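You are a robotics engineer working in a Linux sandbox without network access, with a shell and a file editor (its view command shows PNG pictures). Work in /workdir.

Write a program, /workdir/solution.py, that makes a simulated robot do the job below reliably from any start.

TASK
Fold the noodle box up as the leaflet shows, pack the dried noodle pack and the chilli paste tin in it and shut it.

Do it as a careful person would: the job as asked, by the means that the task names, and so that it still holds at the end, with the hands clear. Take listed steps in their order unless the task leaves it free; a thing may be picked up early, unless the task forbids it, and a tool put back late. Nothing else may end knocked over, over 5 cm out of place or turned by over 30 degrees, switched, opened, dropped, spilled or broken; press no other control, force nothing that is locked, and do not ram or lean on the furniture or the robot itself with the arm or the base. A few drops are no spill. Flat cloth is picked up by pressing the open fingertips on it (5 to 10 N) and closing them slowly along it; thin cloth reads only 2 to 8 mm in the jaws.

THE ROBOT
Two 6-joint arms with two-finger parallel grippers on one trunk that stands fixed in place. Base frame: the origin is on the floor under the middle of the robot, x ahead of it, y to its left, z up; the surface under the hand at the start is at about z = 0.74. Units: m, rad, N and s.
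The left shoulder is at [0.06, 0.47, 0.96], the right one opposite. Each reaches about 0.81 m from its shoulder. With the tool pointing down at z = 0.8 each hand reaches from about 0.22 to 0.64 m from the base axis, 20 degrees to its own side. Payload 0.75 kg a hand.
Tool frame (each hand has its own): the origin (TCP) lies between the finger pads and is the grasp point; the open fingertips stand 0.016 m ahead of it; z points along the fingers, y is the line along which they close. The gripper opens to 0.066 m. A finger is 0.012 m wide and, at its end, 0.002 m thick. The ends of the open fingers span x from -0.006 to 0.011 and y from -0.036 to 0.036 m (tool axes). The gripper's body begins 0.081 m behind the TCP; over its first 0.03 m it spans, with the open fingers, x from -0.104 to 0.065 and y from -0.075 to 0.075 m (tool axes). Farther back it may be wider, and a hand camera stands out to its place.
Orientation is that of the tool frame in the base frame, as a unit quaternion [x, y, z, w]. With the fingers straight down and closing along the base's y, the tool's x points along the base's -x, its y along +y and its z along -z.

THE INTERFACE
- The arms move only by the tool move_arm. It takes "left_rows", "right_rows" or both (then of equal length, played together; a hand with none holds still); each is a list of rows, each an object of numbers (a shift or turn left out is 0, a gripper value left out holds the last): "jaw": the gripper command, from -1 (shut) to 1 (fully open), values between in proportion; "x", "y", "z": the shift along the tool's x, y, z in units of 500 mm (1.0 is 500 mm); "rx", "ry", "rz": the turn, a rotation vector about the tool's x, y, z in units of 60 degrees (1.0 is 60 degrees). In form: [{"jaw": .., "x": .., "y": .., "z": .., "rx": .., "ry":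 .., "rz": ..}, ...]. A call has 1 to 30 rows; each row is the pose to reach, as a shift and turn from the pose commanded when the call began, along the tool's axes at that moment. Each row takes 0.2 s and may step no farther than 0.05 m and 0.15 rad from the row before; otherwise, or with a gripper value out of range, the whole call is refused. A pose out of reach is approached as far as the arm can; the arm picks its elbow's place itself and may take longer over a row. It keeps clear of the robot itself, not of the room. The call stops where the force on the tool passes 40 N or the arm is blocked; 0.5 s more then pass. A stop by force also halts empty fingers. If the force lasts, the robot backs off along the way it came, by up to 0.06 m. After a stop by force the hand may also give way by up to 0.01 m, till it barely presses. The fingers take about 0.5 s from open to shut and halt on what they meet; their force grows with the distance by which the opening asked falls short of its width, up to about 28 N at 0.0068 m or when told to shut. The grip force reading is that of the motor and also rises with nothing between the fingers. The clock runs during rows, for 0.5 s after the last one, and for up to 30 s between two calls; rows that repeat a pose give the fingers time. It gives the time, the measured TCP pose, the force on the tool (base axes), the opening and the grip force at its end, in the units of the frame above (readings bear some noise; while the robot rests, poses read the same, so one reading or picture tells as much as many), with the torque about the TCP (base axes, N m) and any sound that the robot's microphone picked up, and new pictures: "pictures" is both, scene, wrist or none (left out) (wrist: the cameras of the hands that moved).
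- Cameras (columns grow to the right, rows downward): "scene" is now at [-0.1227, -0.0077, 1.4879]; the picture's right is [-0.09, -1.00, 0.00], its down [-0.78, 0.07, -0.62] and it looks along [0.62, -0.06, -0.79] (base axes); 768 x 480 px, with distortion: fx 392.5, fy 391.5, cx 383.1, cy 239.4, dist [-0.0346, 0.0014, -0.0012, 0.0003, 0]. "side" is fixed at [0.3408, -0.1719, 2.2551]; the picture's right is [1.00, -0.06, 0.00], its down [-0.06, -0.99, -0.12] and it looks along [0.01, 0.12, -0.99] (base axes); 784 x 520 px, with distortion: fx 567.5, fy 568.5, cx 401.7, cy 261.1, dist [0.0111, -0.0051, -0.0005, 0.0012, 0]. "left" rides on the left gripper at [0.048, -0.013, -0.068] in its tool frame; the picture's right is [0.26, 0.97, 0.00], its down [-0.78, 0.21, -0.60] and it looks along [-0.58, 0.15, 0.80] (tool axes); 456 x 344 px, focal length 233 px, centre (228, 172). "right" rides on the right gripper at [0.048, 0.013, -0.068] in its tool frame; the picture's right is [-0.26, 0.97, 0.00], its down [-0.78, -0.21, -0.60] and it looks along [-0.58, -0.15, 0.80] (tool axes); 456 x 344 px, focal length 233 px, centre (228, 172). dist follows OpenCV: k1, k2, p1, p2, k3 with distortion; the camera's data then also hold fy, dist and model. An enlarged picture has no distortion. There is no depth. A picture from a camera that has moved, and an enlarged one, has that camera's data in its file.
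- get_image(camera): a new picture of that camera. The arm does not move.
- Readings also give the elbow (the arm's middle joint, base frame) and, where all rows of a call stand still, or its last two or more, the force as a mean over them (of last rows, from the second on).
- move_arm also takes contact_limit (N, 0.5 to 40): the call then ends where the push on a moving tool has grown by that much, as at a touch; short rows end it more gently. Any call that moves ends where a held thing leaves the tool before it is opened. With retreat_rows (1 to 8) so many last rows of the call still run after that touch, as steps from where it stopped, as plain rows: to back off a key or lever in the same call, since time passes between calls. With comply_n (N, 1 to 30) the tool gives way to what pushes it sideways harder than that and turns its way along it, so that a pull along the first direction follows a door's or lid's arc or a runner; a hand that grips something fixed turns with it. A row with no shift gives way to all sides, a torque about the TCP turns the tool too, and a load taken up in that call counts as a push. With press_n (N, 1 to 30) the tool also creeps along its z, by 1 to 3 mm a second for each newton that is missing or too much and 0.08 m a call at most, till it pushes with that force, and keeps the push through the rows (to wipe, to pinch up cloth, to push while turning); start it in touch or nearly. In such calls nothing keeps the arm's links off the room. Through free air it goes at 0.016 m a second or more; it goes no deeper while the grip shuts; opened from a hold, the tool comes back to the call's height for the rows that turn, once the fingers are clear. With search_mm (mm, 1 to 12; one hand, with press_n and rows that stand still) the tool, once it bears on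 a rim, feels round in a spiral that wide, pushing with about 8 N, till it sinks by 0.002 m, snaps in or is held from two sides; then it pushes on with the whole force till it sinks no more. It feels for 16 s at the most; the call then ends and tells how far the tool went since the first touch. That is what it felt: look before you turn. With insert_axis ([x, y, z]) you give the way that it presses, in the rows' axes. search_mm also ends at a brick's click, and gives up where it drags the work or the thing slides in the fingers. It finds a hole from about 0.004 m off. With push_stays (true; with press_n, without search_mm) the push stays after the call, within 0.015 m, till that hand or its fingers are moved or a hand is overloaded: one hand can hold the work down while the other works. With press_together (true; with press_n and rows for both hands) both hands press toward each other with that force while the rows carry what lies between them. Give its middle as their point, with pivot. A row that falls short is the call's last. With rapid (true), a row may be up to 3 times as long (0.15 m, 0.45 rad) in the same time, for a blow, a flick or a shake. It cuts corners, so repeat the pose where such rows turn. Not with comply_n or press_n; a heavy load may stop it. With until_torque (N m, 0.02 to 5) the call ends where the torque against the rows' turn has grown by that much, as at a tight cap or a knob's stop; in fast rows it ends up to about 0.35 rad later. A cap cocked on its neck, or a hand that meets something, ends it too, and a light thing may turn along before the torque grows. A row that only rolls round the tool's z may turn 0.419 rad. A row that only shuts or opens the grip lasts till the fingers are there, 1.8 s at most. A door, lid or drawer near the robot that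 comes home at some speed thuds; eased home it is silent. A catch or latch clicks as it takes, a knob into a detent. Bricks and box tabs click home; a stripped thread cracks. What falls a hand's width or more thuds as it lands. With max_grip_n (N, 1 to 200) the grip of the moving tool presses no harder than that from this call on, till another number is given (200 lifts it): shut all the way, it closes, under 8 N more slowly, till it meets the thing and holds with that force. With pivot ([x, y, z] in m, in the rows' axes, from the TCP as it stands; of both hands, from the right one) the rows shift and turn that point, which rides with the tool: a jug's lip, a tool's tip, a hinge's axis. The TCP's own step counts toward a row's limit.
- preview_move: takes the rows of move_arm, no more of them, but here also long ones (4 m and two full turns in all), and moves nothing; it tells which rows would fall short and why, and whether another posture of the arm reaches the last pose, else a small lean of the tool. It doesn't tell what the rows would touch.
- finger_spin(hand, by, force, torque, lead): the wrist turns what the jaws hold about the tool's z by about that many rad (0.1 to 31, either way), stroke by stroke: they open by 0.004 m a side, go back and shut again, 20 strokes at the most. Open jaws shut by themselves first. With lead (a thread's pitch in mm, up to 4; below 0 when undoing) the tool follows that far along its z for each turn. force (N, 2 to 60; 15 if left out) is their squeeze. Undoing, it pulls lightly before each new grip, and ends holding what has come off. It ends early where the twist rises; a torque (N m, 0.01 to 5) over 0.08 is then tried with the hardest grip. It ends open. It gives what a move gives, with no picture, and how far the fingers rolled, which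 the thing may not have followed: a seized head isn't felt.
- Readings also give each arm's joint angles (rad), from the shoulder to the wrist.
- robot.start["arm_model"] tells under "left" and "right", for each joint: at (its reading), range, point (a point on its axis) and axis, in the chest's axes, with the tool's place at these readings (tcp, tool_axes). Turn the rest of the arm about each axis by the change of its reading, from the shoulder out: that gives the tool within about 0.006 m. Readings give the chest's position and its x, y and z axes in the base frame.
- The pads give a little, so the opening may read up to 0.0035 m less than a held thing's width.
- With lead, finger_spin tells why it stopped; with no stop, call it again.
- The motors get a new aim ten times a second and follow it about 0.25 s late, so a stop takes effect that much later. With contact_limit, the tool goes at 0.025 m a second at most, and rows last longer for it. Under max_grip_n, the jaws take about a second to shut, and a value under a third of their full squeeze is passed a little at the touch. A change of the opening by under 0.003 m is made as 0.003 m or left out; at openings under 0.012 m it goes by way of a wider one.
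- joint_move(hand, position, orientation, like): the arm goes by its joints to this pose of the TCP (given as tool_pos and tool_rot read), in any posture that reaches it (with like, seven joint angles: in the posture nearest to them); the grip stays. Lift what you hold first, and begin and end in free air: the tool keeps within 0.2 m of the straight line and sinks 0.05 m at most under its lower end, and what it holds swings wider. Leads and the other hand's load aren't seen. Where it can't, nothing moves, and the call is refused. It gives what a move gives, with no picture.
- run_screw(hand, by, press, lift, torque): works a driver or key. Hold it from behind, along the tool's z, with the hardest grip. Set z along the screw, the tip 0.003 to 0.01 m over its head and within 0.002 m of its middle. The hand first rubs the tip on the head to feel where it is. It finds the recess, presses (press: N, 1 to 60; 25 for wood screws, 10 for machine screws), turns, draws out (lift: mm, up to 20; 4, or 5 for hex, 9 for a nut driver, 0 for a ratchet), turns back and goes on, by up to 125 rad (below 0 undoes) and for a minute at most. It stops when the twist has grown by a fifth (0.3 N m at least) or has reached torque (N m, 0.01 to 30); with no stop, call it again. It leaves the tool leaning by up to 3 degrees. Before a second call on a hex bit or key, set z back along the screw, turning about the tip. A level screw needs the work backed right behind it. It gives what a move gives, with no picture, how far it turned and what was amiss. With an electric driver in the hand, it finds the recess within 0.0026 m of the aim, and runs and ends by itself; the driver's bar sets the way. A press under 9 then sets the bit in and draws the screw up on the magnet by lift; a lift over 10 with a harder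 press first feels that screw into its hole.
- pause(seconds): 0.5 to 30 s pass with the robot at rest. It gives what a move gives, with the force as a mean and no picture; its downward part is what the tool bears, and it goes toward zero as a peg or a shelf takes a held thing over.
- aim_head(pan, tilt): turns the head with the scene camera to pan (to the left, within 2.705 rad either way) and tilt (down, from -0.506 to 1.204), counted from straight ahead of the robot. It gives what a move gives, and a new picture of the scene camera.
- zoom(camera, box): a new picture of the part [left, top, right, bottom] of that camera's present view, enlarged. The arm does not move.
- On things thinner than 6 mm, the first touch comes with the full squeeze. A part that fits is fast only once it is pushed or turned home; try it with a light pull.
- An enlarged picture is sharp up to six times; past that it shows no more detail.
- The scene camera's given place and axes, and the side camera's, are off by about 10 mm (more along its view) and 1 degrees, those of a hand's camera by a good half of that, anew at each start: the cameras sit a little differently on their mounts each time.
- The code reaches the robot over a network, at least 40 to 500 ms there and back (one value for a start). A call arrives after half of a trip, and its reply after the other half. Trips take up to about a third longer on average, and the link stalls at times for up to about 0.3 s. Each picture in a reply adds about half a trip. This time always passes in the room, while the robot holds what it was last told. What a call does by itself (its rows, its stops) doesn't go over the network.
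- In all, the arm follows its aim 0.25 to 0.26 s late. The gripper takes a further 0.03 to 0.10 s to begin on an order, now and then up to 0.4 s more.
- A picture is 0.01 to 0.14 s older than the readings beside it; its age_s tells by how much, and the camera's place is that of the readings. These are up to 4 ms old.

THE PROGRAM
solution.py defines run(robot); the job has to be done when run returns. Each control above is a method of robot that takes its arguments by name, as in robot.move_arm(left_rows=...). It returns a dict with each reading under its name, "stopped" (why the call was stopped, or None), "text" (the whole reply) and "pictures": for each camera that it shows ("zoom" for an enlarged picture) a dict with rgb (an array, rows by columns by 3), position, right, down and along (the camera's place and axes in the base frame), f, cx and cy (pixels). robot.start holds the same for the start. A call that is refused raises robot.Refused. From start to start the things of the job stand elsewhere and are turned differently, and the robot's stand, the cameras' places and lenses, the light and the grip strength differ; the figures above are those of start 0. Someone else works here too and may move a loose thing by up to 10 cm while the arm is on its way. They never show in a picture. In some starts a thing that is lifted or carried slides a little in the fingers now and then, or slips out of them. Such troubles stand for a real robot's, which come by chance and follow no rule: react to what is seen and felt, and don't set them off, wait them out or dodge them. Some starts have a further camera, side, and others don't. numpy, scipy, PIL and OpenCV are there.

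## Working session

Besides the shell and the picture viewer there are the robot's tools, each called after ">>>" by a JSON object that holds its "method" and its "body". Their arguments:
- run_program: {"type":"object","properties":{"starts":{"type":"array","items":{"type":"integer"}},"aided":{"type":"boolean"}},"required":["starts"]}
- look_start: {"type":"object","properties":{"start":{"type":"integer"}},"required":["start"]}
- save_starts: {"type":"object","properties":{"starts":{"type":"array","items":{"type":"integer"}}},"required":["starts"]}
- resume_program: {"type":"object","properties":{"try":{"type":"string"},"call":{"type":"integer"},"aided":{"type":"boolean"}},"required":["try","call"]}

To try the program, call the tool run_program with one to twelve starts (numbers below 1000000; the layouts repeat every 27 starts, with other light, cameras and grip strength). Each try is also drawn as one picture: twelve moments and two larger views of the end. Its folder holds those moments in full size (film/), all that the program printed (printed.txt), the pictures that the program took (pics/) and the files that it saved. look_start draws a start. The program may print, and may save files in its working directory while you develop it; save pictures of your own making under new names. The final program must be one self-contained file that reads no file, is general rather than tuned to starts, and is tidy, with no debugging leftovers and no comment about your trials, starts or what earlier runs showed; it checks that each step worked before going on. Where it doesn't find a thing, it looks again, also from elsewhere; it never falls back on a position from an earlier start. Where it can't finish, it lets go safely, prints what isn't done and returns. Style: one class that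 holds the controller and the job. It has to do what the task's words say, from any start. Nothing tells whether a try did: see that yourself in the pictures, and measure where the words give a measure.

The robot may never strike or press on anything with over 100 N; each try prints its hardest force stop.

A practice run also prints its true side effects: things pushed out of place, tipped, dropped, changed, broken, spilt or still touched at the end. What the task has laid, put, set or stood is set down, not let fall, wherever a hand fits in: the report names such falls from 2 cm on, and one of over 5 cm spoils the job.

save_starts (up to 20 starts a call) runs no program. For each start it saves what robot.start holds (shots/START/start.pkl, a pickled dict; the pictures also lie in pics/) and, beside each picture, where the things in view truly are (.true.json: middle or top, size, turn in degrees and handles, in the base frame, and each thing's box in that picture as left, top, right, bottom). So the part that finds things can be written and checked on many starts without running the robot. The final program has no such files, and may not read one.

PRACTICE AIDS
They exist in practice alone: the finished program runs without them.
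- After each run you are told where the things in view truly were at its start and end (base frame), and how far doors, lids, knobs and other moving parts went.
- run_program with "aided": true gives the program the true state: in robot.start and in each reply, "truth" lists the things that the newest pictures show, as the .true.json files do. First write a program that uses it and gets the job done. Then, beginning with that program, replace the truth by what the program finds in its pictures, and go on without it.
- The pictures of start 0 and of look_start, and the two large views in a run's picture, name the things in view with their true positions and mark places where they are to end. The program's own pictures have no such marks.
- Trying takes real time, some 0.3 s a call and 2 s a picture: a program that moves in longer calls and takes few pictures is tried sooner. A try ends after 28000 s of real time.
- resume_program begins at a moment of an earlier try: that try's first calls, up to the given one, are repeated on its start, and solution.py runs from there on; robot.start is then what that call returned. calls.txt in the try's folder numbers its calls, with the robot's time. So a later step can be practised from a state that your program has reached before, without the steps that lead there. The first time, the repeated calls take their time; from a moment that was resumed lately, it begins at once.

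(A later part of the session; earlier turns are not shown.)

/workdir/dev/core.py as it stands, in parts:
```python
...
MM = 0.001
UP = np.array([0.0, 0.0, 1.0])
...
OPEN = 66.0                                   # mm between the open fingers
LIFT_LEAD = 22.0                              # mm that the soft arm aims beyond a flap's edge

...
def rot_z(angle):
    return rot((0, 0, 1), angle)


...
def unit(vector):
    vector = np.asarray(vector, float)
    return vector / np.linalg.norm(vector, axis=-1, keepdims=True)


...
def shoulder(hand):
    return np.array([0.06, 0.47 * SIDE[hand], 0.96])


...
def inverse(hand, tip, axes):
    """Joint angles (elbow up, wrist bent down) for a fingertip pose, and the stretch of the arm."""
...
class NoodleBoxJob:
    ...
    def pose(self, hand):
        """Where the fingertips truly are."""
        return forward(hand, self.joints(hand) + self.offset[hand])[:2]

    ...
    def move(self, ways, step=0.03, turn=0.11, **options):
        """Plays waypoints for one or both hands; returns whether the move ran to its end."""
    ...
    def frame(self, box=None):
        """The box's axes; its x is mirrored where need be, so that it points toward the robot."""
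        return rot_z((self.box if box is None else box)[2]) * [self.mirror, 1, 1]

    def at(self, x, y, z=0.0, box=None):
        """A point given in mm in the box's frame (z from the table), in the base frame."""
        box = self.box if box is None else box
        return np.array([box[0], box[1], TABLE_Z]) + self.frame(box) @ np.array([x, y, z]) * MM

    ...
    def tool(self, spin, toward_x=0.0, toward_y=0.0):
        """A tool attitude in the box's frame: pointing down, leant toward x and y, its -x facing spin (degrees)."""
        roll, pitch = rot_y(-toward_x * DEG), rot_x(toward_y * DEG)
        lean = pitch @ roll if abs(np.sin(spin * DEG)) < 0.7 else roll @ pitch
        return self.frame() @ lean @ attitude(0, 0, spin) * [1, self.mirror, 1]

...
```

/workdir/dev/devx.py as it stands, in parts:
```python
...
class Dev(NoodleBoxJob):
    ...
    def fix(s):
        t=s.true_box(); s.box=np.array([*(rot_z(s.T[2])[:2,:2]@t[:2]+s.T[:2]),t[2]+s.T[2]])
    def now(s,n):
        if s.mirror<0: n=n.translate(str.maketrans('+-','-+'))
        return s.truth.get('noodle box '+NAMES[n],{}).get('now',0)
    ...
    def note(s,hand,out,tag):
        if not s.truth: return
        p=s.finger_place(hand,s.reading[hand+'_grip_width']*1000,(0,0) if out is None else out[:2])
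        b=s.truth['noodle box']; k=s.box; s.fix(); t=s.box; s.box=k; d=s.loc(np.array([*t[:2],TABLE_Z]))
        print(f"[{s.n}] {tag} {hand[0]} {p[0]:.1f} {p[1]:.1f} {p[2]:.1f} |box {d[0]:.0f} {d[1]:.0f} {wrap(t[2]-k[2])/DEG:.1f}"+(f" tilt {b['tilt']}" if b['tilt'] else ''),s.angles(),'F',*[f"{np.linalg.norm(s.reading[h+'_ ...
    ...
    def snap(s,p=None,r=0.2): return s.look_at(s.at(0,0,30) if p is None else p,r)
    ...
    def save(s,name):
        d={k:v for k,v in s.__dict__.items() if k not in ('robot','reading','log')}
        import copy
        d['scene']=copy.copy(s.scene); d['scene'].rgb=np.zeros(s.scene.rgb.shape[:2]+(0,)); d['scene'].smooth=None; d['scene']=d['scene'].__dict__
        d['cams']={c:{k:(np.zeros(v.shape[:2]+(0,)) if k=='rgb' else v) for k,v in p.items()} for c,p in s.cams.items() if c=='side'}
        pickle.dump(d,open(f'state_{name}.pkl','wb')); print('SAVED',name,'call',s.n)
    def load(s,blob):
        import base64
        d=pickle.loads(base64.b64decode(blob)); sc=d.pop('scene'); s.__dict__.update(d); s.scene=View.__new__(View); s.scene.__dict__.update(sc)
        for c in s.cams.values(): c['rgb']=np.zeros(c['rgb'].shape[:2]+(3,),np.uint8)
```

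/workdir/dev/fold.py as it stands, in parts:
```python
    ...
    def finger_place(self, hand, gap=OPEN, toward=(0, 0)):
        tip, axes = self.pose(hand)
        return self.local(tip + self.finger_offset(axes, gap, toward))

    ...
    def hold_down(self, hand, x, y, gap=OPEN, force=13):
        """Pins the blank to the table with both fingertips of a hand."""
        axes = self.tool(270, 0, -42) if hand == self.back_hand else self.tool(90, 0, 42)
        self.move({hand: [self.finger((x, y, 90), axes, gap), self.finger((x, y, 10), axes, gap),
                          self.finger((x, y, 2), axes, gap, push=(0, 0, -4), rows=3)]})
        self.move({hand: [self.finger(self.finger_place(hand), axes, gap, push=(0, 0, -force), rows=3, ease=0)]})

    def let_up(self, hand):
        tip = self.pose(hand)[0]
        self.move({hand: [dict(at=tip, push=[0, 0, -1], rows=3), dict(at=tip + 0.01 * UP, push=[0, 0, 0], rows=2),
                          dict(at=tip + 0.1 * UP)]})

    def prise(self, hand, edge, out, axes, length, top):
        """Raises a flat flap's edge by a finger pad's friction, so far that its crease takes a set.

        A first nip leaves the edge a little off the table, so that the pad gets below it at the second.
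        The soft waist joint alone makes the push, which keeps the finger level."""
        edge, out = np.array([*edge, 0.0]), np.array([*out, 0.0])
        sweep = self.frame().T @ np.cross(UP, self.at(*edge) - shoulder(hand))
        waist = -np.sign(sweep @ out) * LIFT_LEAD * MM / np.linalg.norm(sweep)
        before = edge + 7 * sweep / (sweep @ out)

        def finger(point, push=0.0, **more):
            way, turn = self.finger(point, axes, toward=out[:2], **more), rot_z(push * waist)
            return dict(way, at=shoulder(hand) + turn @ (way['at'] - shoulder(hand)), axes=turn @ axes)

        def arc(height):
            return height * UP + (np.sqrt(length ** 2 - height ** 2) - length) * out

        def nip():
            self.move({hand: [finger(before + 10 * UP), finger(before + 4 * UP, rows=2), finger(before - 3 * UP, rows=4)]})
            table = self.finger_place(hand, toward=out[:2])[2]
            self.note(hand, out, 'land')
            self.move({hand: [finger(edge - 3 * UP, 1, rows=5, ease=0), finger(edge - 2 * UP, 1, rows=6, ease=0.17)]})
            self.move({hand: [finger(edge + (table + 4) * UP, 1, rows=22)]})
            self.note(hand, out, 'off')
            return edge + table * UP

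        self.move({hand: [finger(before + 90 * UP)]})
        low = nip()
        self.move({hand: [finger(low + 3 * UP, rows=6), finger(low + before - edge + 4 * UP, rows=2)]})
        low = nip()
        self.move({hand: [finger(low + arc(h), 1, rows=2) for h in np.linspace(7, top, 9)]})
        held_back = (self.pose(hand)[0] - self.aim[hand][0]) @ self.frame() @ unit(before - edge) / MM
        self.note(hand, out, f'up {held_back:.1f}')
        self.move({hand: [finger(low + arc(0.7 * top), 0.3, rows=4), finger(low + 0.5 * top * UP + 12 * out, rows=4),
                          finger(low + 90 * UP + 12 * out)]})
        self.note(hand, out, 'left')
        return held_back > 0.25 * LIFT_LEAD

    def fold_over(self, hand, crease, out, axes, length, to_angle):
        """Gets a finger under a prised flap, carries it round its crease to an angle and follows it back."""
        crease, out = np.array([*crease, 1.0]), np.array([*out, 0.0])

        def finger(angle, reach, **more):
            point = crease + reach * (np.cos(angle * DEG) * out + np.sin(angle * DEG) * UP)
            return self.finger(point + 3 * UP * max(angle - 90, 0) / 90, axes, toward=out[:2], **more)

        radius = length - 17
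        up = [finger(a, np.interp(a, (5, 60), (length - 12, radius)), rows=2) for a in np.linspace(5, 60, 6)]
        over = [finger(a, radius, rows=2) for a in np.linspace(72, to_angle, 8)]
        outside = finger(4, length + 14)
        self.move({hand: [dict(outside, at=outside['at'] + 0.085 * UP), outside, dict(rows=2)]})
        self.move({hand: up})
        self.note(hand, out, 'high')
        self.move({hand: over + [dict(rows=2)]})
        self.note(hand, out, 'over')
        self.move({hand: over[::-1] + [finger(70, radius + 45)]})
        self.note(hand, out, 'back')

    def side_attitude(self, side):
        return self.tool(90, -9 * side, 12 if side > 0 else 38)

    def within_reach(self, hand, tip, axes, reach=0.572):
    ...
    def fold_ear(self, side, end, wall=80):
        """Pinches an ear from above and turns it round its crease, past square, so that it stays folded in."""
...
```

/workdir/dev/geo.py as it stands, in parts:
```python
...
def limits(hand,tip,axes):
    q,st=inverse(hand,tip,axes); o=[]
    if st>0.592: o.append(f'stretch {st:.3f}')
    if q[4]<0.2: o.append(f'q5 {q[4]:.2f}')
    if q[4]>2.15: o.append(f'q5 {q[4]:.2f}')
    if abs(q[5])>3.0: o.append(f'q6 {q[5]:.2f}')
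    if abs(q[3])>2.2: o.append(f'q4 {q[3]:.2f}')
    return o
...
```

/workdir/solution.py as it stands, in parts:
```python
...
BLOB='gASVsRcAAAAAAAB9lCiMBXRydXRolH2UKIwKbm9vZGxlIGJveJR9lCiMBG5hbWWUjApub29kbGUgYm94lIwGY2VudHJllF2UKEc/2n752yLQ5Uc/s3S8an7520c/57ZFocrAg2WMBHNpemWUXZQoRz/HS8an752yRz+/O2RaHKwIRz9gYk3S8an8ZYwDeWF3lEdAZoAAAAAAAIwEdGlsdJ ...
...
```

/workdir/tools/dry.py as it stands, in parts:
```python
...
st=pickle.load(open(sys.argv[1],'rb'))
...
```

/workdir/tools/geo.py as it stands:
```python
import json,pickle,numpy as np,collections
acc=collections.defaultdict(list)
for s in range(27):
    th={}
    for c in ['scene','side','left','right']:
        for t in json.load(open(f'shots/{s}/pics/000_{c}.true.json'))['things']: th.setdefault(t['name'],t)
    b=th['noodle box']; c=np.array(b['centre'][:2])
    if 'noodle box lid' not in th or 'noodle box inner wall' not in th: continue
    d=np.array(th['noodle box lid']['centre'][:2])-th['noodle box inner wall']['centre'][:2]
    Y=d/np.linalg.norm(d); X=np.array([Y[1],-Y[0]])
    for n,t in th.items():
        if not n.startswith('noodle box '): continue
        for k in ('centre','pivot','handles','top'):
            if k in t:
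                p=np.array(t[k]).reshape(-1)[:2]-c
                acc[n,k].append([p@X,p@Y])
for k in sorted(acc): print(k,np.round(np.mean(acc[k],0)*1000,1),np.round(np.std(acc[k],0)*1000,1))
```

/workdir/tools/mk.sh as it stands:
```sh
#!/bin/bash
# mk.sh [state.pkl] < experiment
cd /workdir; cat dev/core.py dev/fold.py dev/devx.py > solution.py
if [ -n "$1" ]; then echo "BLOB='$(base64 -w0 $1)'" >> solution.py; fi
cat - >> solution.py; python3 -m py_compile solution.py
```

```bash
cd /workdir && python3 - <<'E'
s=open('dev/fold.py').read()
a=s.index('    def prise'); b=s.index('    def fold_over')
s=s[:a]+'''    def prise(self, hand, edge, out, axes, length, top):
        """Raises a flat flap's edge by a finger pad's friction, so far that its crease takes a set.

        The finger slides to the edge along the arm, which is stiff that way, while the soft waist joint pushes it on.
        A first nip leaves the edge a little off the table, so that the pad gets below it at the second."""
        edge, out = np.array([*edge, 0.0]), np.array([*out, 0.0])
        arm = (self.at(*edge) - shoulder(hand)) * [1, 1, 0]
        along, across = unit(arm) @ self.frame(), unit(np.cross(UP, arm)) @ self.frame()
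        inward = -np.sign(across @ out)
        outside = 7 * along / (along @ out)

        def finger(point, lead=0.0, **more):
            way = self.finger(point, axes, toward=out[:2], **more)
            turn = rot_z(lead * inward * LIFT_LEAD * MM / np.linalg.norm(arm))
            return dict(way, at=shoulder(hand) + turn @ (way['at'] - shoulder(hand)), axes=turn @ axes)

        def arc(height):
            return height * UP + (np.sqrt(length ** 2 - height ** 2) - length) * out

        def nip(low):
            self.move({hand: [finger(low + outside + 10 * UP), finger(low + outside + 3 * UP, rows=2),
                              finger(low + outside, push=(0, 0, -4), rows=4)]})
            for _ in range(3):
                height = self.finger_place(hand, toward=out[:2])[2]
                self.move({hand: [finger(edge + height * UP + outside, push=(0, 0, -5), rows=2, ease=0)]})
                if height - self.finger_place(hand, toward=out[:2])[2] < 0.4:
                    break
            low = edge + height * UP
            self.note(hand, out, 'land')
            self.move({hand: [finger(low + outside, 1, push=(0, 0, -5), rows=4, ease=0),
                              finger(low, 1, push=(0, 0, -5), rows=10)]})
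            self.note(hand, out, 'met')
            self.move({hand: [finger(low, 1, rows=8, ease=0.15), finger(low + 4 * UP, 1, rows=8, ease=0.15)]})
            self.note(hand, out, 'off')
            return low

        self.move({hand: [finger(edge + outside + 90 * UP)]})
        low = nip(edge + 2 * UP)
        self.move({hand: [finger(low + 3 * UP, rows=6), finger(low + outside + 4 * UP, rows=2)]})
        low = nip(low)
        self.move({hand: [finger(low + arc(h), 1, rows=2) for h in np.linspace(7, top, 9)]})
        held_back = -inward * (self.pose(hand)[0] - self.aim[hand][0]) @ self.frame() @ across / MM
        self.note(hand, out, f'up {held_back:.1f}')
        self.move({hand: [finger(low + arc(0.7 * top), 0.3, rows=4), finger(low + 0.5 * top * UP + 12 * out, rows=4),
                          finger(low + 90 * UP + 12 * out)]})
        self.note(hand, out, 'left')
        return held_back > 0.25 * LIFT_LEAD

'''+s[b:]
s=s.replace('''        return self.tool(90, -9 * side, 12 if side > 0 else 38)
''','''        for lean in range(12, 46):
            axes = self.tool(90, -9 * side, lean)
            if inverse(self.front_hand, self.at(135 * side, -25), axes)[1] < 0.568:
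                break
        return axes
''')
open('dev/fold.py','w').write(s)
s=open('dev/core.py').read()
s=s.replace("LIFT_LEAD = 22.0","LIFT_LEAD = 19.0")
open('dev/core.py','w').write(s)
s=open('dev/geo.py').read()
s=s.replace("    if q[4]<0.2:","    if q[1]>1.2: o.append(f'q2 {q[1]:.2f}')\n    if q[4]<0.2:")
open('dev/geo.py','w').write(s)
E
cat > tmp/e.py <<'E'
def run(robot):
    s=Dev(robot); s.load(BLOB); s.fix()
    A,B=s.front_hand,s.back_hand
    s.move({A:[s.finger((161,-100,100),s.side_attitude(1),toward=(1,0))]})
    s.hold_down(B,-18,-22,20,15); s.st('hold'); s.fix()
    for side in (1,-1):
        if side<0:
            s.move({A:[s.finger((100,-170,120),s.side_attitude(1)),s.finger((-100,-170,120),s.side_attitude(-1))]})
        for k in range(3):
            ok=s.prise(A,(153*side,-30),(side,0),s.side_attitude(side),62,32); s.fix()
            if ok or s.now('side+' if side>0 else 'side-')>8: break
        else: return
    s.let_up(B); s.hold_down(B,0,92); s.fix(); s.save('prised')
    for side in (-1,1):
        s.fold_over(A,(91*side,-30),(side,0),s.side_attitude(side),62,168); s.fix()
    s.snap(); s.save('sides')
    for side in (1,-1):
        s.fold_ear(side,-1); s.st('ear'); s.fix(); s.snap()
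    s.save('fears')
E
tools/mk.sh runs/024_start6/state_placed.pkl < tmp/e.py;  python3 tools/dry.py runs/024_start6/state_placed.pkl 2>&1 | tail
```

```text
!! 31 ['prise'] arms: 16 rail/d405
!! 32 ['prise'] arms: 18 rail/d405
!! 35 ['prise', 'nip'] arms: 18 finger/rail
!! 40 ['prise', 'nip'] arms: 20 finger/rail
!! 53 ['fold_over'] left plate: 11 rail
!! 55 ['fold_over'] arms: 16 d405/d405
!! 59 ['fold_ear'] arms: 13 d405/d405
```

>>> {"method": "resume_program", "body": {"try": "024_start6", "call": 17, "aided": true}}

```text
start 6: the program ran to its end; ended at 149 s after 41 calls; force stops 1, the hardest at 40 N; side effects: noodle box is still touched; picture: runs/028_start6/film.png
truly, at the start (base frame, m): noodle box middle [0.42, -0.045, 0.741], turned 170.0 degrees; dried noodle pack middle [0.367, 0.402, 0.749], turned 80.0 degrees; noodle box inside top [0.419, -0.047, 0.742], turned 170.0 degrees; chilli paste tin middle [0.459, -0.44, 0.748], turned -48.0 degrees; noodle box right front ear middle [0.314, 0.061, 0.741], turned to -0.0 degrees (shut 90.0, open 0.0); noodle box lid middle [0.389, -0.226, 0.741], turned to 0.0 degrees (shut 90.0, open 0.0); noodle box front wall middle [0.435, 0.046, 0.741], turned to -0.0 degrees (shut 90.0, open 0.0); noodle box wall top middle [0.441, 0.081, 0.741], turned to -0.0 degrees (shut 90.0, open 0.0); noodle box inner wall middle [0.447, 0.115, 0.741], turned to -0.0 degrees (shut 90.0, open 0.0); noodle box right side middle [0.299, -0.024, 0.741], turned to 0.0 degrees (shut 90.0, open 0.0); noodle box lid tongue middle [0.377, -0.296, 0.741], turned to 0.0 degrees (shut 90.0, open 0.0); noodle box back wall middle [0.404, -0.137, 0.741], turned to -0.0 degrees (shut 90.0, open 0.0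); noodle box right back ear middle [0.28, -0.097, 0.741], turned to 0.0 degrees (shut 90.0, open 0.0); noodle box left back ear middle [0.535, -0.14, 0.741], turned to 0.0 degrees (shut 90.0, open 0.0); noodle box left front ear middle [0.554, 0.02, 0.741], turned to -0.0 degrees (shut 90.0, open 0.0); noodle box left side middle [0.54, -0.065, 0.741], turned to 0.0 degrees (shut 90.0, open 0.0)
truly, at the end (base frame, m): noodle box middle [0.443, 0.069, 0.741], turned 177.0 degrees; dried noodle pack middle [0.367, 0.402, 0.749], turned 80.0 degrees; noodle box inside top [0.442, 0.066, 0.742], turned 177.0 degrees; chilli paste tin middle [0.459, -0.44, 0.748], turned -48.0 degrees; noodle box front wall middle [0.448, 0.161, 0.741], turned to -0.0 degrees (shut 90.0, open 0.0); noodle box wall top middle [0.45, 0.196, 0.741], turned to 0.4 degrees (shut 90.0, open 0.0); noodle box right side middle [0.321, 0.076, 0.741], turned to -0.0 degrees (shut 90.0, open 0.0); noodle box back wall middle [0.437, -0.025, 0.741], turned to -0.0 degrees (shut 90.0, open 0.0); noodle box right front ear middle [0.326, 0.162, 0.741], turned to 0.1 degrees (shut 90.0, open 0.0); noodle box left side middle [0.564, 0.062, 0.741], turned to 0.1 degrees (shut 90.0, open 0.0); noodle box inner wall middle [0.452, 0.23, 0.741], turned to -0.0 degrees (shut 90.0, open 0.0); noodle box left front ear middle [0.569, 0.148, 0.741], turned to 0.1 degrees (shut 90.0, open 0.0); noodle box right back ear middle [0.31, 0.001, 0.741], turned to 0.1 degrees (shut 90.0, open 0.0); noodle box left back ear middle [0.567, -0.013, 0.741], turned to 0.0 degrees (shut 90.0, open 0.0); noodle box lid middle [0.432, -0.115, 0.741], turned to 0.0 degrees (shut 90.0, open 0.0); noodle box lid tongue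 middle [0.428, -0.186, 0.741], turned to 0.4 degrees (shut 90.0, open 0.0)
truly, parts that move: noodle box right front ear turns from 90 (shut) to 0 (open) degrees: -0 at the start, -0 to 0.1 on the way, 0.1 at the end; noodle box lid turns from 90 (shut) to 0 (open) degrees: 0 at the start, 0 to 0 on the way, 0 at the end; noodle box front wall turns from 90 (shut) to 0 (open) degrees: -0 at the start, -0 to 0.1 on the way, -0 at the end; noodle box wall top turns from 90 (shut) to 0 (open) degrees: -0 at the start, -0 to 0.6 on the way, 0.4 at the end; noodle box inner wall turns from 90 (shut) to 0 (open) degrees: -0 at the start, -0 to -0 on the way, -0 at the end; noodle box right side turns from 90 (shut) to 0 (open) degrees: 0 at the start, 0 to 0 on the way, -0 at the end; noodle box lid tongue turns from 90 (shut) to 0 (open) degrees: 0 at the start, 0 to 0.4 on the way, 0.4 at the end; noodle box back wall turns from 90 (shut) to 0 (open) degrees: -0 at the start, -0.1 to -0 on the way, -0 at the end
[20] hold |l 129.7 -94.3 107.6 e 1.2 0.3 1.3 F -4 5 -2 |r -20.2 -26.1 5.5 e 0.3 -0.4 -0.1 F -3 -6 20 |box 0 -1 -0.2 
[23] land l 162.8 -43.2 2.0 |box 0 0 0.0  F 13 21
   TXT 24 stopped in row 14 (left hand): the force on the tool passed its limit at 40 N (the readings are from after the stop); the commanded pose is now the measured one
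[24] met l 162.9 -43.0 1.7 |box -1 -0 0.2  F 7 10
[25] off l 131.3 -33.8 14.3 |box -1 -0 0.2  F 7 9
[29] land l 159.6 -43.7 2.2 |box -1 -0 0.2  F 4 7
[30] met l 137.6 -38.5 4.2 |box -10 3 -0.8  F 8 1
[31] off l 131.5 -32.5 14.5 |box -10 3 -0.8  F 8 1
[32] up -0.7 l 124.9 -36.1 42.5 |box -10 3 -0.8  F 6 2
[33] left l 162.7 -27.5 99.9 |box -9 3 -0.8  F 5 1
[36] land l 160.2 -44.1 2.0 |box 0 0 0.0  F 5 2
[37] met l 136.2 -39.0 4.2 |box -8 1 -1.3  F 7 2
[38] off l 131.4 -34.0 14.5 |box -8 1 -1.3  F 8 1
[41] land l 158.5 -42.4 3.2 |box -8 1 -1.3  F 3 1
[42] met l 136.6 -40.7 4.3 |box -8 1 -0.9  F 6 1
[43] off l 131.6 -33.3 16.8 |box -8 1 -0.9  F 7 1
[44] up -0.5 l 125.1 -36.5 42.2 |box -8 1 -0.9  F 6 1
[45] left l 164.3 -27.1 99.3 |box -8 1 -1.2  F 6 1
[48] land l 159.3 -41.6 2.2 |box 0 0 0.0  F 6 1
[49] met l 138.0 -40.8 4.0 |box -12 3 -1.0  F 9 1
[50] off l 133.2 -35.8 14.1 |box -12 3 -1.0  F 7 1
[54] land l 159.5 -42.3 2.7 |box -12 3 -1.0  F 4 1
[55] met l 137.3 -41.1 5.0 |box -12 3 -1.0  F 7 1
[56] off l 133.1 -35.8 14.3 |box -12 3 -0.7  F 6 1
[57] up 0.5 l 126.5 -37.3 41.8 |box -12 3 -0.7  F 6 1
[58] left l 164.1 -27.9 97.6 |box -12 3 -0.7  F 6 1
```

```bash
cd /workdir && python3 - <<'E'
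s=open('dev/fold.py').read()
a=s.index('    def prise'); b=s.index('    def fold_over')
s=s[:a]+'''    def slacken(self, hand):
        """Aims at where the hand is, so that its joints rest in their friction and press on nothing."""
        self.aim[hand], self.slack[hand], self.push[hand] = self.pose(hand), np.zeros(6), np.zeros(3)

    def prise(self, hand, edge, out, axes, length, top):
        """Raises a flat flap's edge by a finger pad's friction, so far that its crease takes a set.

        The soft waist joint alone brings the finger to the edge and pushes, which keeps it level.
        A first nip leaves the edge a little off the table, so that the pad gets below it at the second."""
        edge, out = np.array([*edge, 0.0]), np.array([*out, 0.0])
        arm = (self.at(*edge) - shoulder(hand)) * [1, 1, 0]
        across = unit(np.cross(UP, arm)) @ self.frame()
        inward, outside = -np.sign(across @ out), 6 / abs(across @ out)
        before = edge - inward * outside * across

        def finger(point, **more):
            return self.finger(point, axes, toward=out[:2], **more)

        def swung(start, height, lead=1.0, **more):
            turn = rot_z(inward * (outside + lead * LIFT_LEAD) * MM / np.linalg.norm(arm))
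            arc = self.frame() @ (height * UP + (np.sqrt(length ** 2 - height ** 2) - length) * out) * MM
            return dict(at=shoulder(hand) + turn @ (start[0] - shoulder(hand)) + arc, axes=turn @ start[1], **more)

        def nip():
            self.move({hand: [finger(before + 10 * UP), finger(before + 4 * UP, rows=2),
                              finger(before, push=(0, 0, -3), rows=4)]})
            self.note(hand, out, 'land')
            self.slacken(hand)
            start = self.aim[hand]
            self.move({hand: [dict(rows=3, ease=0), swung(start, 0, rows=10, ease=0), dict(rows=2, ease=0)]})
            self.note(hand, out, 'met')
            self.move({hand: [swung(start, 1, rows=10, ease=0.05)]})
            self.note(hand, out, 'flip')
            self.move({hand: [swung(start, 4, rows=6)]})
            self.note(hand, out, 'off')
            return start

        self.move({hand: [finger(before + 90 * UP)]})
        start = nip()
        self.move({hand: [swung(start, 3, -0.4, rows=8)]})
        start = nip()
        self.move({hand: [swung(start, h, rows=2) for h in np.linspace(7, top, 9)]})
        held_back = -inward * (self.pose(hand)[0] - self.aim[hand][0]) @ self.frame() @ across / MM
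        self.note(hand, out, f'up {held_back:.1f}')
        self.move({hand: [swung(start, 0.7 * top, 0.3, rows=4), finger(edge + 0.5 * top * UP + 12 * out, rows=4),
                          finger(edge + 90 * UP + 12 * out)]})
        self.note(hand, out, 'left')
        return held_back > 0.25 * LIFT_LEAD

'''+s[b:]
open('dev/fold.py','w').write(s)
E
sed -i 's/hold_down(B,-18,-22,20,15)/hold_down(B,-18,-22,20,14)/' tmp/e.py; tools/mk.sh runs/024_start6/state_placed.pkl < tmp/e.py;  python3 tools/dry.py runs/024_start6/state_placed.pkl 2>&1 | tail
```

```text
!! 31 ['prise'] arms: 15 rail/d405
!! 32 ['prise'] arms: 20 rail/d405
!! 53 ['fold_over'] left plate: 11 rail
!! 55 ['fold_over'] arms: 16 d405/d405
!! 59 ['fold_ear'] arms: 13 d405/d405
```

>>> {"method": "resume_program", "body": {"try": "024_start6", "call": 17, "aided": true}}

```text
start 6: the program ran to its end; ended at 219 s after 61 calls; force stops 0; side effects: noodle box back is still touched; picture: runs/029_start6/film.png
truly, at the start (base frame, m): noodle box middle [0.42, -0.045, 0.741], turned 170.0 degrees; dried noodle pack middle [0.367, 0.402, 0.749], turned 80.0 degrees; noodle box inside top [0.419, -0.047, 0.742], turned 170.0 degrees; chilli paste tin middle [0.459, -0.44, 0.748], turned -48.0 degrees; noodle box right front ear middle [0.314, 0.061, 0.741], turned to -0.0 degrees (shut 90.0, open 0.0); noodle box lid middle [0.389, -0.226, 0.741], turned to 0.0 degrees (shut 90.0, open 0.0); noodle box front wall middle [0.435, 0.046, 0.741], turned to -0.0 degrees (shut 90.0, open 0.0); noodle box wall top middle [0.441, 0.081, 0.741], turned to -0.0 degrees (shut 90.0, open 0.0); noodle box inner wall middle [0.447, 0.115, 0.741], turned to -0.0 degrees (shut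 90.0, open 0.0); noodle box right side middle [0.299, -0.024, 0.741], turned to 0.0 degrees (shut 90.0, open 0.0); noodle box lid tongue middle [0.377, -0.296, 0.741], turned to 0.0 degrees (shut 90.0, open 0.0); noodle box back wall middle [0.404, -0.137, 0.741], turned to -0.0 degrees (shut 90.0, open 0.0); noodle box right back ear middle [0.28, -0.097, 0.741], turned to 0.0 degrees (shut 90.0, open 0.0); noodle box left back ear middle [0.535, -0.14, 0.741], turned to 0.0 degrees (shut 90.0, open 0.0); noodle box left front ear middle [0.554, 0.02, 0.741], turned to -0.0 degrees (shut 90.0, open 0.0); noodle box left side middle [0.54, -0.065, 0.741], turned to 0.0 degrees (shut 90.0, open 0.0)
truly, at the end (base frame, m): noodle box middle [0.415, 0.077, 0.741], turned 179.0 degrees; dried noodle pack middle [0.367, 0.402, 0.749], turned 80.0 degrees; noodle box inside top [0.415, 0.074, 0.742], turned 179.0 degrees; chilli paste tin middle [0.459, -0.44, 0.748], turned -48.0 degrees; noodle box back wall middle [0.413, -0.017, 0.741], turned to 0.0 degrees (shut 90.0, open 0.0); noodle box left front ear middle [0.486, 0.139, 0.776], turned to 80.6 degrees (shut 90.0, open 0.0); noodle box lid middle [0.412, -0.107, 0.741], turned to 0.1 degrees (shut 90.0, open 0.0); noodle box right back ear middle [0.325, 0.003, 0.779], turned to -2.4 degrees (shut 90.0, open 0.0); noodle box left back ear middle [0.512, 0.0, 0.778], turned to -1.3 degrees (shut 90.0, open 0.0); noodle box left side middle [0.511, 0.075, 0.772], turned to 79.5 degrees (shut 90.0, open 0.0); noodle box front wall middle [0.416, 0.169, 0.741], turned to 0.1 degrees (shut 90.0, open 0.0); noodle box right side middle [0.327, 0.078, 0.772], turned to 95.4 degrees (shut 90.0, open 0.0); noodle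 box wall top middle [0.417, 0.204, 0.741], turned to 0.4 degrees (shut 90.0, open 0.0); noodle box lid tongue middle [0.411, -0.178, 0.741], turned to 0.3 degrees (shut 90.0, open 0.0); noodle box inner wall middle [0.417, 0.238, 0.742], turned to -0.0 degrees (shut 90.0, open 0.0); noodle box right front ear middle [0.313, 0.16, 0.773], turned to -31.8 degrees (shut 90.0, open 0.0)
truly, parts that move: noodle box right front ear turns from 90 (shut) to 0 (open) degrees: -0 at the start, -57.8 to 0.1 on the way, -31.8 at the end; noodle box lid turns from 90 (shut) to 0 (open) degrees: 0 at the start, -0.1 to 0.1 on the way, 0.1 at the end; noodle box front wall turns from 90 (shut) to 0 (open) degrees: -0 at the start, -0 to 0.1 on the way, 0.1 at the end; noodle box wall top turns from 90 (shut) to 0 (open) degrees: -0 at the start, -0 to 0.6 on the way, 0.4 at the end; noodle box inner wall turns from 90 (shut) to 0 (open) degrees: -0 at the start, -0 to -0 on the way, -0 at the end; noodle box right side turns from 90 (shut) to 0 (open) degrees: 0 at the start, 0 to 160.5 on the way, 95.4 at the end; noodle box lid tongue turns from 90 (shut) to 0 (open) degrees: 0 at the start, 0 to 0.4 on the way, 0.3 at the end; noodle box back wall turns from 90 (shut) to 0 (open) degrees: -0 at the start, -0.1 to 0.1 on the way, 0 at the end
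l 151.8 -34.0 2.0 |box -0 1 -0.3 S+=2.3 F 7 18
[36] flip l 151.7 -36.5 2.1 |box -0 1 -0.3 S+=2.4 F 8 18
[37] off l 151.4 -36.4 5.1 |box -0 1 -0.3 S+=5 F 8 18
[39] land l 157.4 -26.9 2.0 |box -0 1 -0.3 S+=5 F 16 18
[40] met l 151.0 -30.2 2.5 |box -0 1 -0.3 S+=5 F 7 17
[41] flip l 150.5 -31.8 2.5 |box -0 1 -0.3 S+=6 F 10 19
[42] off l 150.3 -31.9 4.6 |box -0 1 -0.6 S+=8 F 9 18
[43] up 12.1 l 136.0 -33.5 36.0 |box -1 1 -0.6 S+=41 F 6 18
[44] left l 165.9 -30.7 93.2 |box -1 1 -0.6 S+=17 F 4 19
[47] land l -159.5 -38.7 2.6 |box 0 0 0.0 S+=17 F 19 17
[48] met l -152.9 -27.7 2.9 |box 1 0 0.0 S+=17 F 3 19
[49] flip l -152.7 -27.6 3.2 |box 1 0 0.0 S+=17 F 13 19
[50] off l -152.4 -27.9 7.2 |box 1 0 0.0 S-=3.8 S+=17 F 13 18
[52] land l -160.3 -38.8 2.9 |box 1 0 0.0 S+=17 F 17 17
[53] met l -152.6 -26.6 2.7 |box 1 0 -0.3 S+=17 F 11 20
[54] flip l -152.2 -26.5 3.2 |box 1 0 -0.3 S-=0.9 S+=17 F 19 19
[55] off l -152.1 -26.4 5.3 |box 1 0 -0.3 S-=2.8 S+=17 F 12 19
[56] up 13.2 l -143.6 -25.2 34.3 |box 2 0 -0.3 S-=31 S+=17 F 17 20
[57] left l -164.6 -28.2 89.5 |box 2 0 -0.3 S-=9 S+=17 F 6 18
SAVED prised call 60
[62] high l -121.7 -35.8 41.4 |box 4 -2 1.2 S-=55 S+=17 F 13 19
[63] over l -56.5 -31.6 22.9 |box 4 -2 1.2 S-=148 S+=17 F-=-10 F 9 18
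[64] back l -121.0 -29.1 84.4 |box 4 -2 1.2 S-=79 S+=17 F-=-3.0 B-=-1.4 F 5 19
[66] high l 118.0 -27.6 39.8 |box -1 1 0.0 S-=79 S+=60 F-=-3.0 B-=-1.4 F 5 18
[67] over l 49.1 -27.0 17.9 |box -1 1 0.0 S-=79 S+=160 F-=-3.0 F+=-30 B-=-1.4 B+=-16 F 18 19
[68] back l 120.9 -29.7 86.6 |box -1 1 -0.2 S-=79 S+=160 F-=-3.0 F+=-58 B-=-1.4 B+=-16 F 9 19
SAVED sides call 69
[71] pinched l 100.0 -88.9 43.5 |box 0 0 0.0 S-=79 S+=153 F-=-3.0 F+=-42 B-=-1.4 B+=-5 F 7 21
[72] turned l 80.5 -32.6 42.5 |box 0 0 0.0 S-=79 S+=153 F-=-2.9 F+=-40 B-=-1.3 B+=-5 F 10 19
[73] ear l 60.7 -62.0 100.4 |box 0 0 0.0 S-=79 S+=153 F-=-2.9 F+=-39 B-=-1.3 B+=-4.8 F 4 19
[73] ear |l 60.6 -62.0 100.4 e -1.5 -0.6 0.4 F -1 -0 -4 |r 0.1 90.3 6.1 e 0.8 -0.4 0.3 F 2 1 19 |box 0 0 0.0 S-=79 S+=153 F-=-2.9 F+=-39 B-=-1.3 B+=-4.8
[75] pinched l -98.6 -89.9 48.7 |box 0 0 0.0 S-=85 S+=152 F-=-2.9 F+=-38 B-=-1.3 B+=-4.2 F 8 20
[76] turned l -80.6 -25.1 49.0 |box -2 -0 -0.4 S-=91 S+=95 F-=158 F+=-32 B-=-1.3 B+=-2.4 F 10 19
[77] ear l -61.7 -62.8 97.8 |box -2 -0 -0.4 S-=80 S+=95 F-=81 F+=-32 B-=-1.3 B+=-2.4 F 4 20
[77] ear |l -61.6 -62.9 97.8 e 0.5 -1.5 -2.2 F -1 0 -4 |r -0.5 90.8 5.6 e 0.2 0.1 -0.1 F 1 2 20 |box -2 -0 -0.4 S-=80 S+=95 F-=81 F+=-32 B-=-1.3 B+=-2.4
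SAVED fears call 78
```

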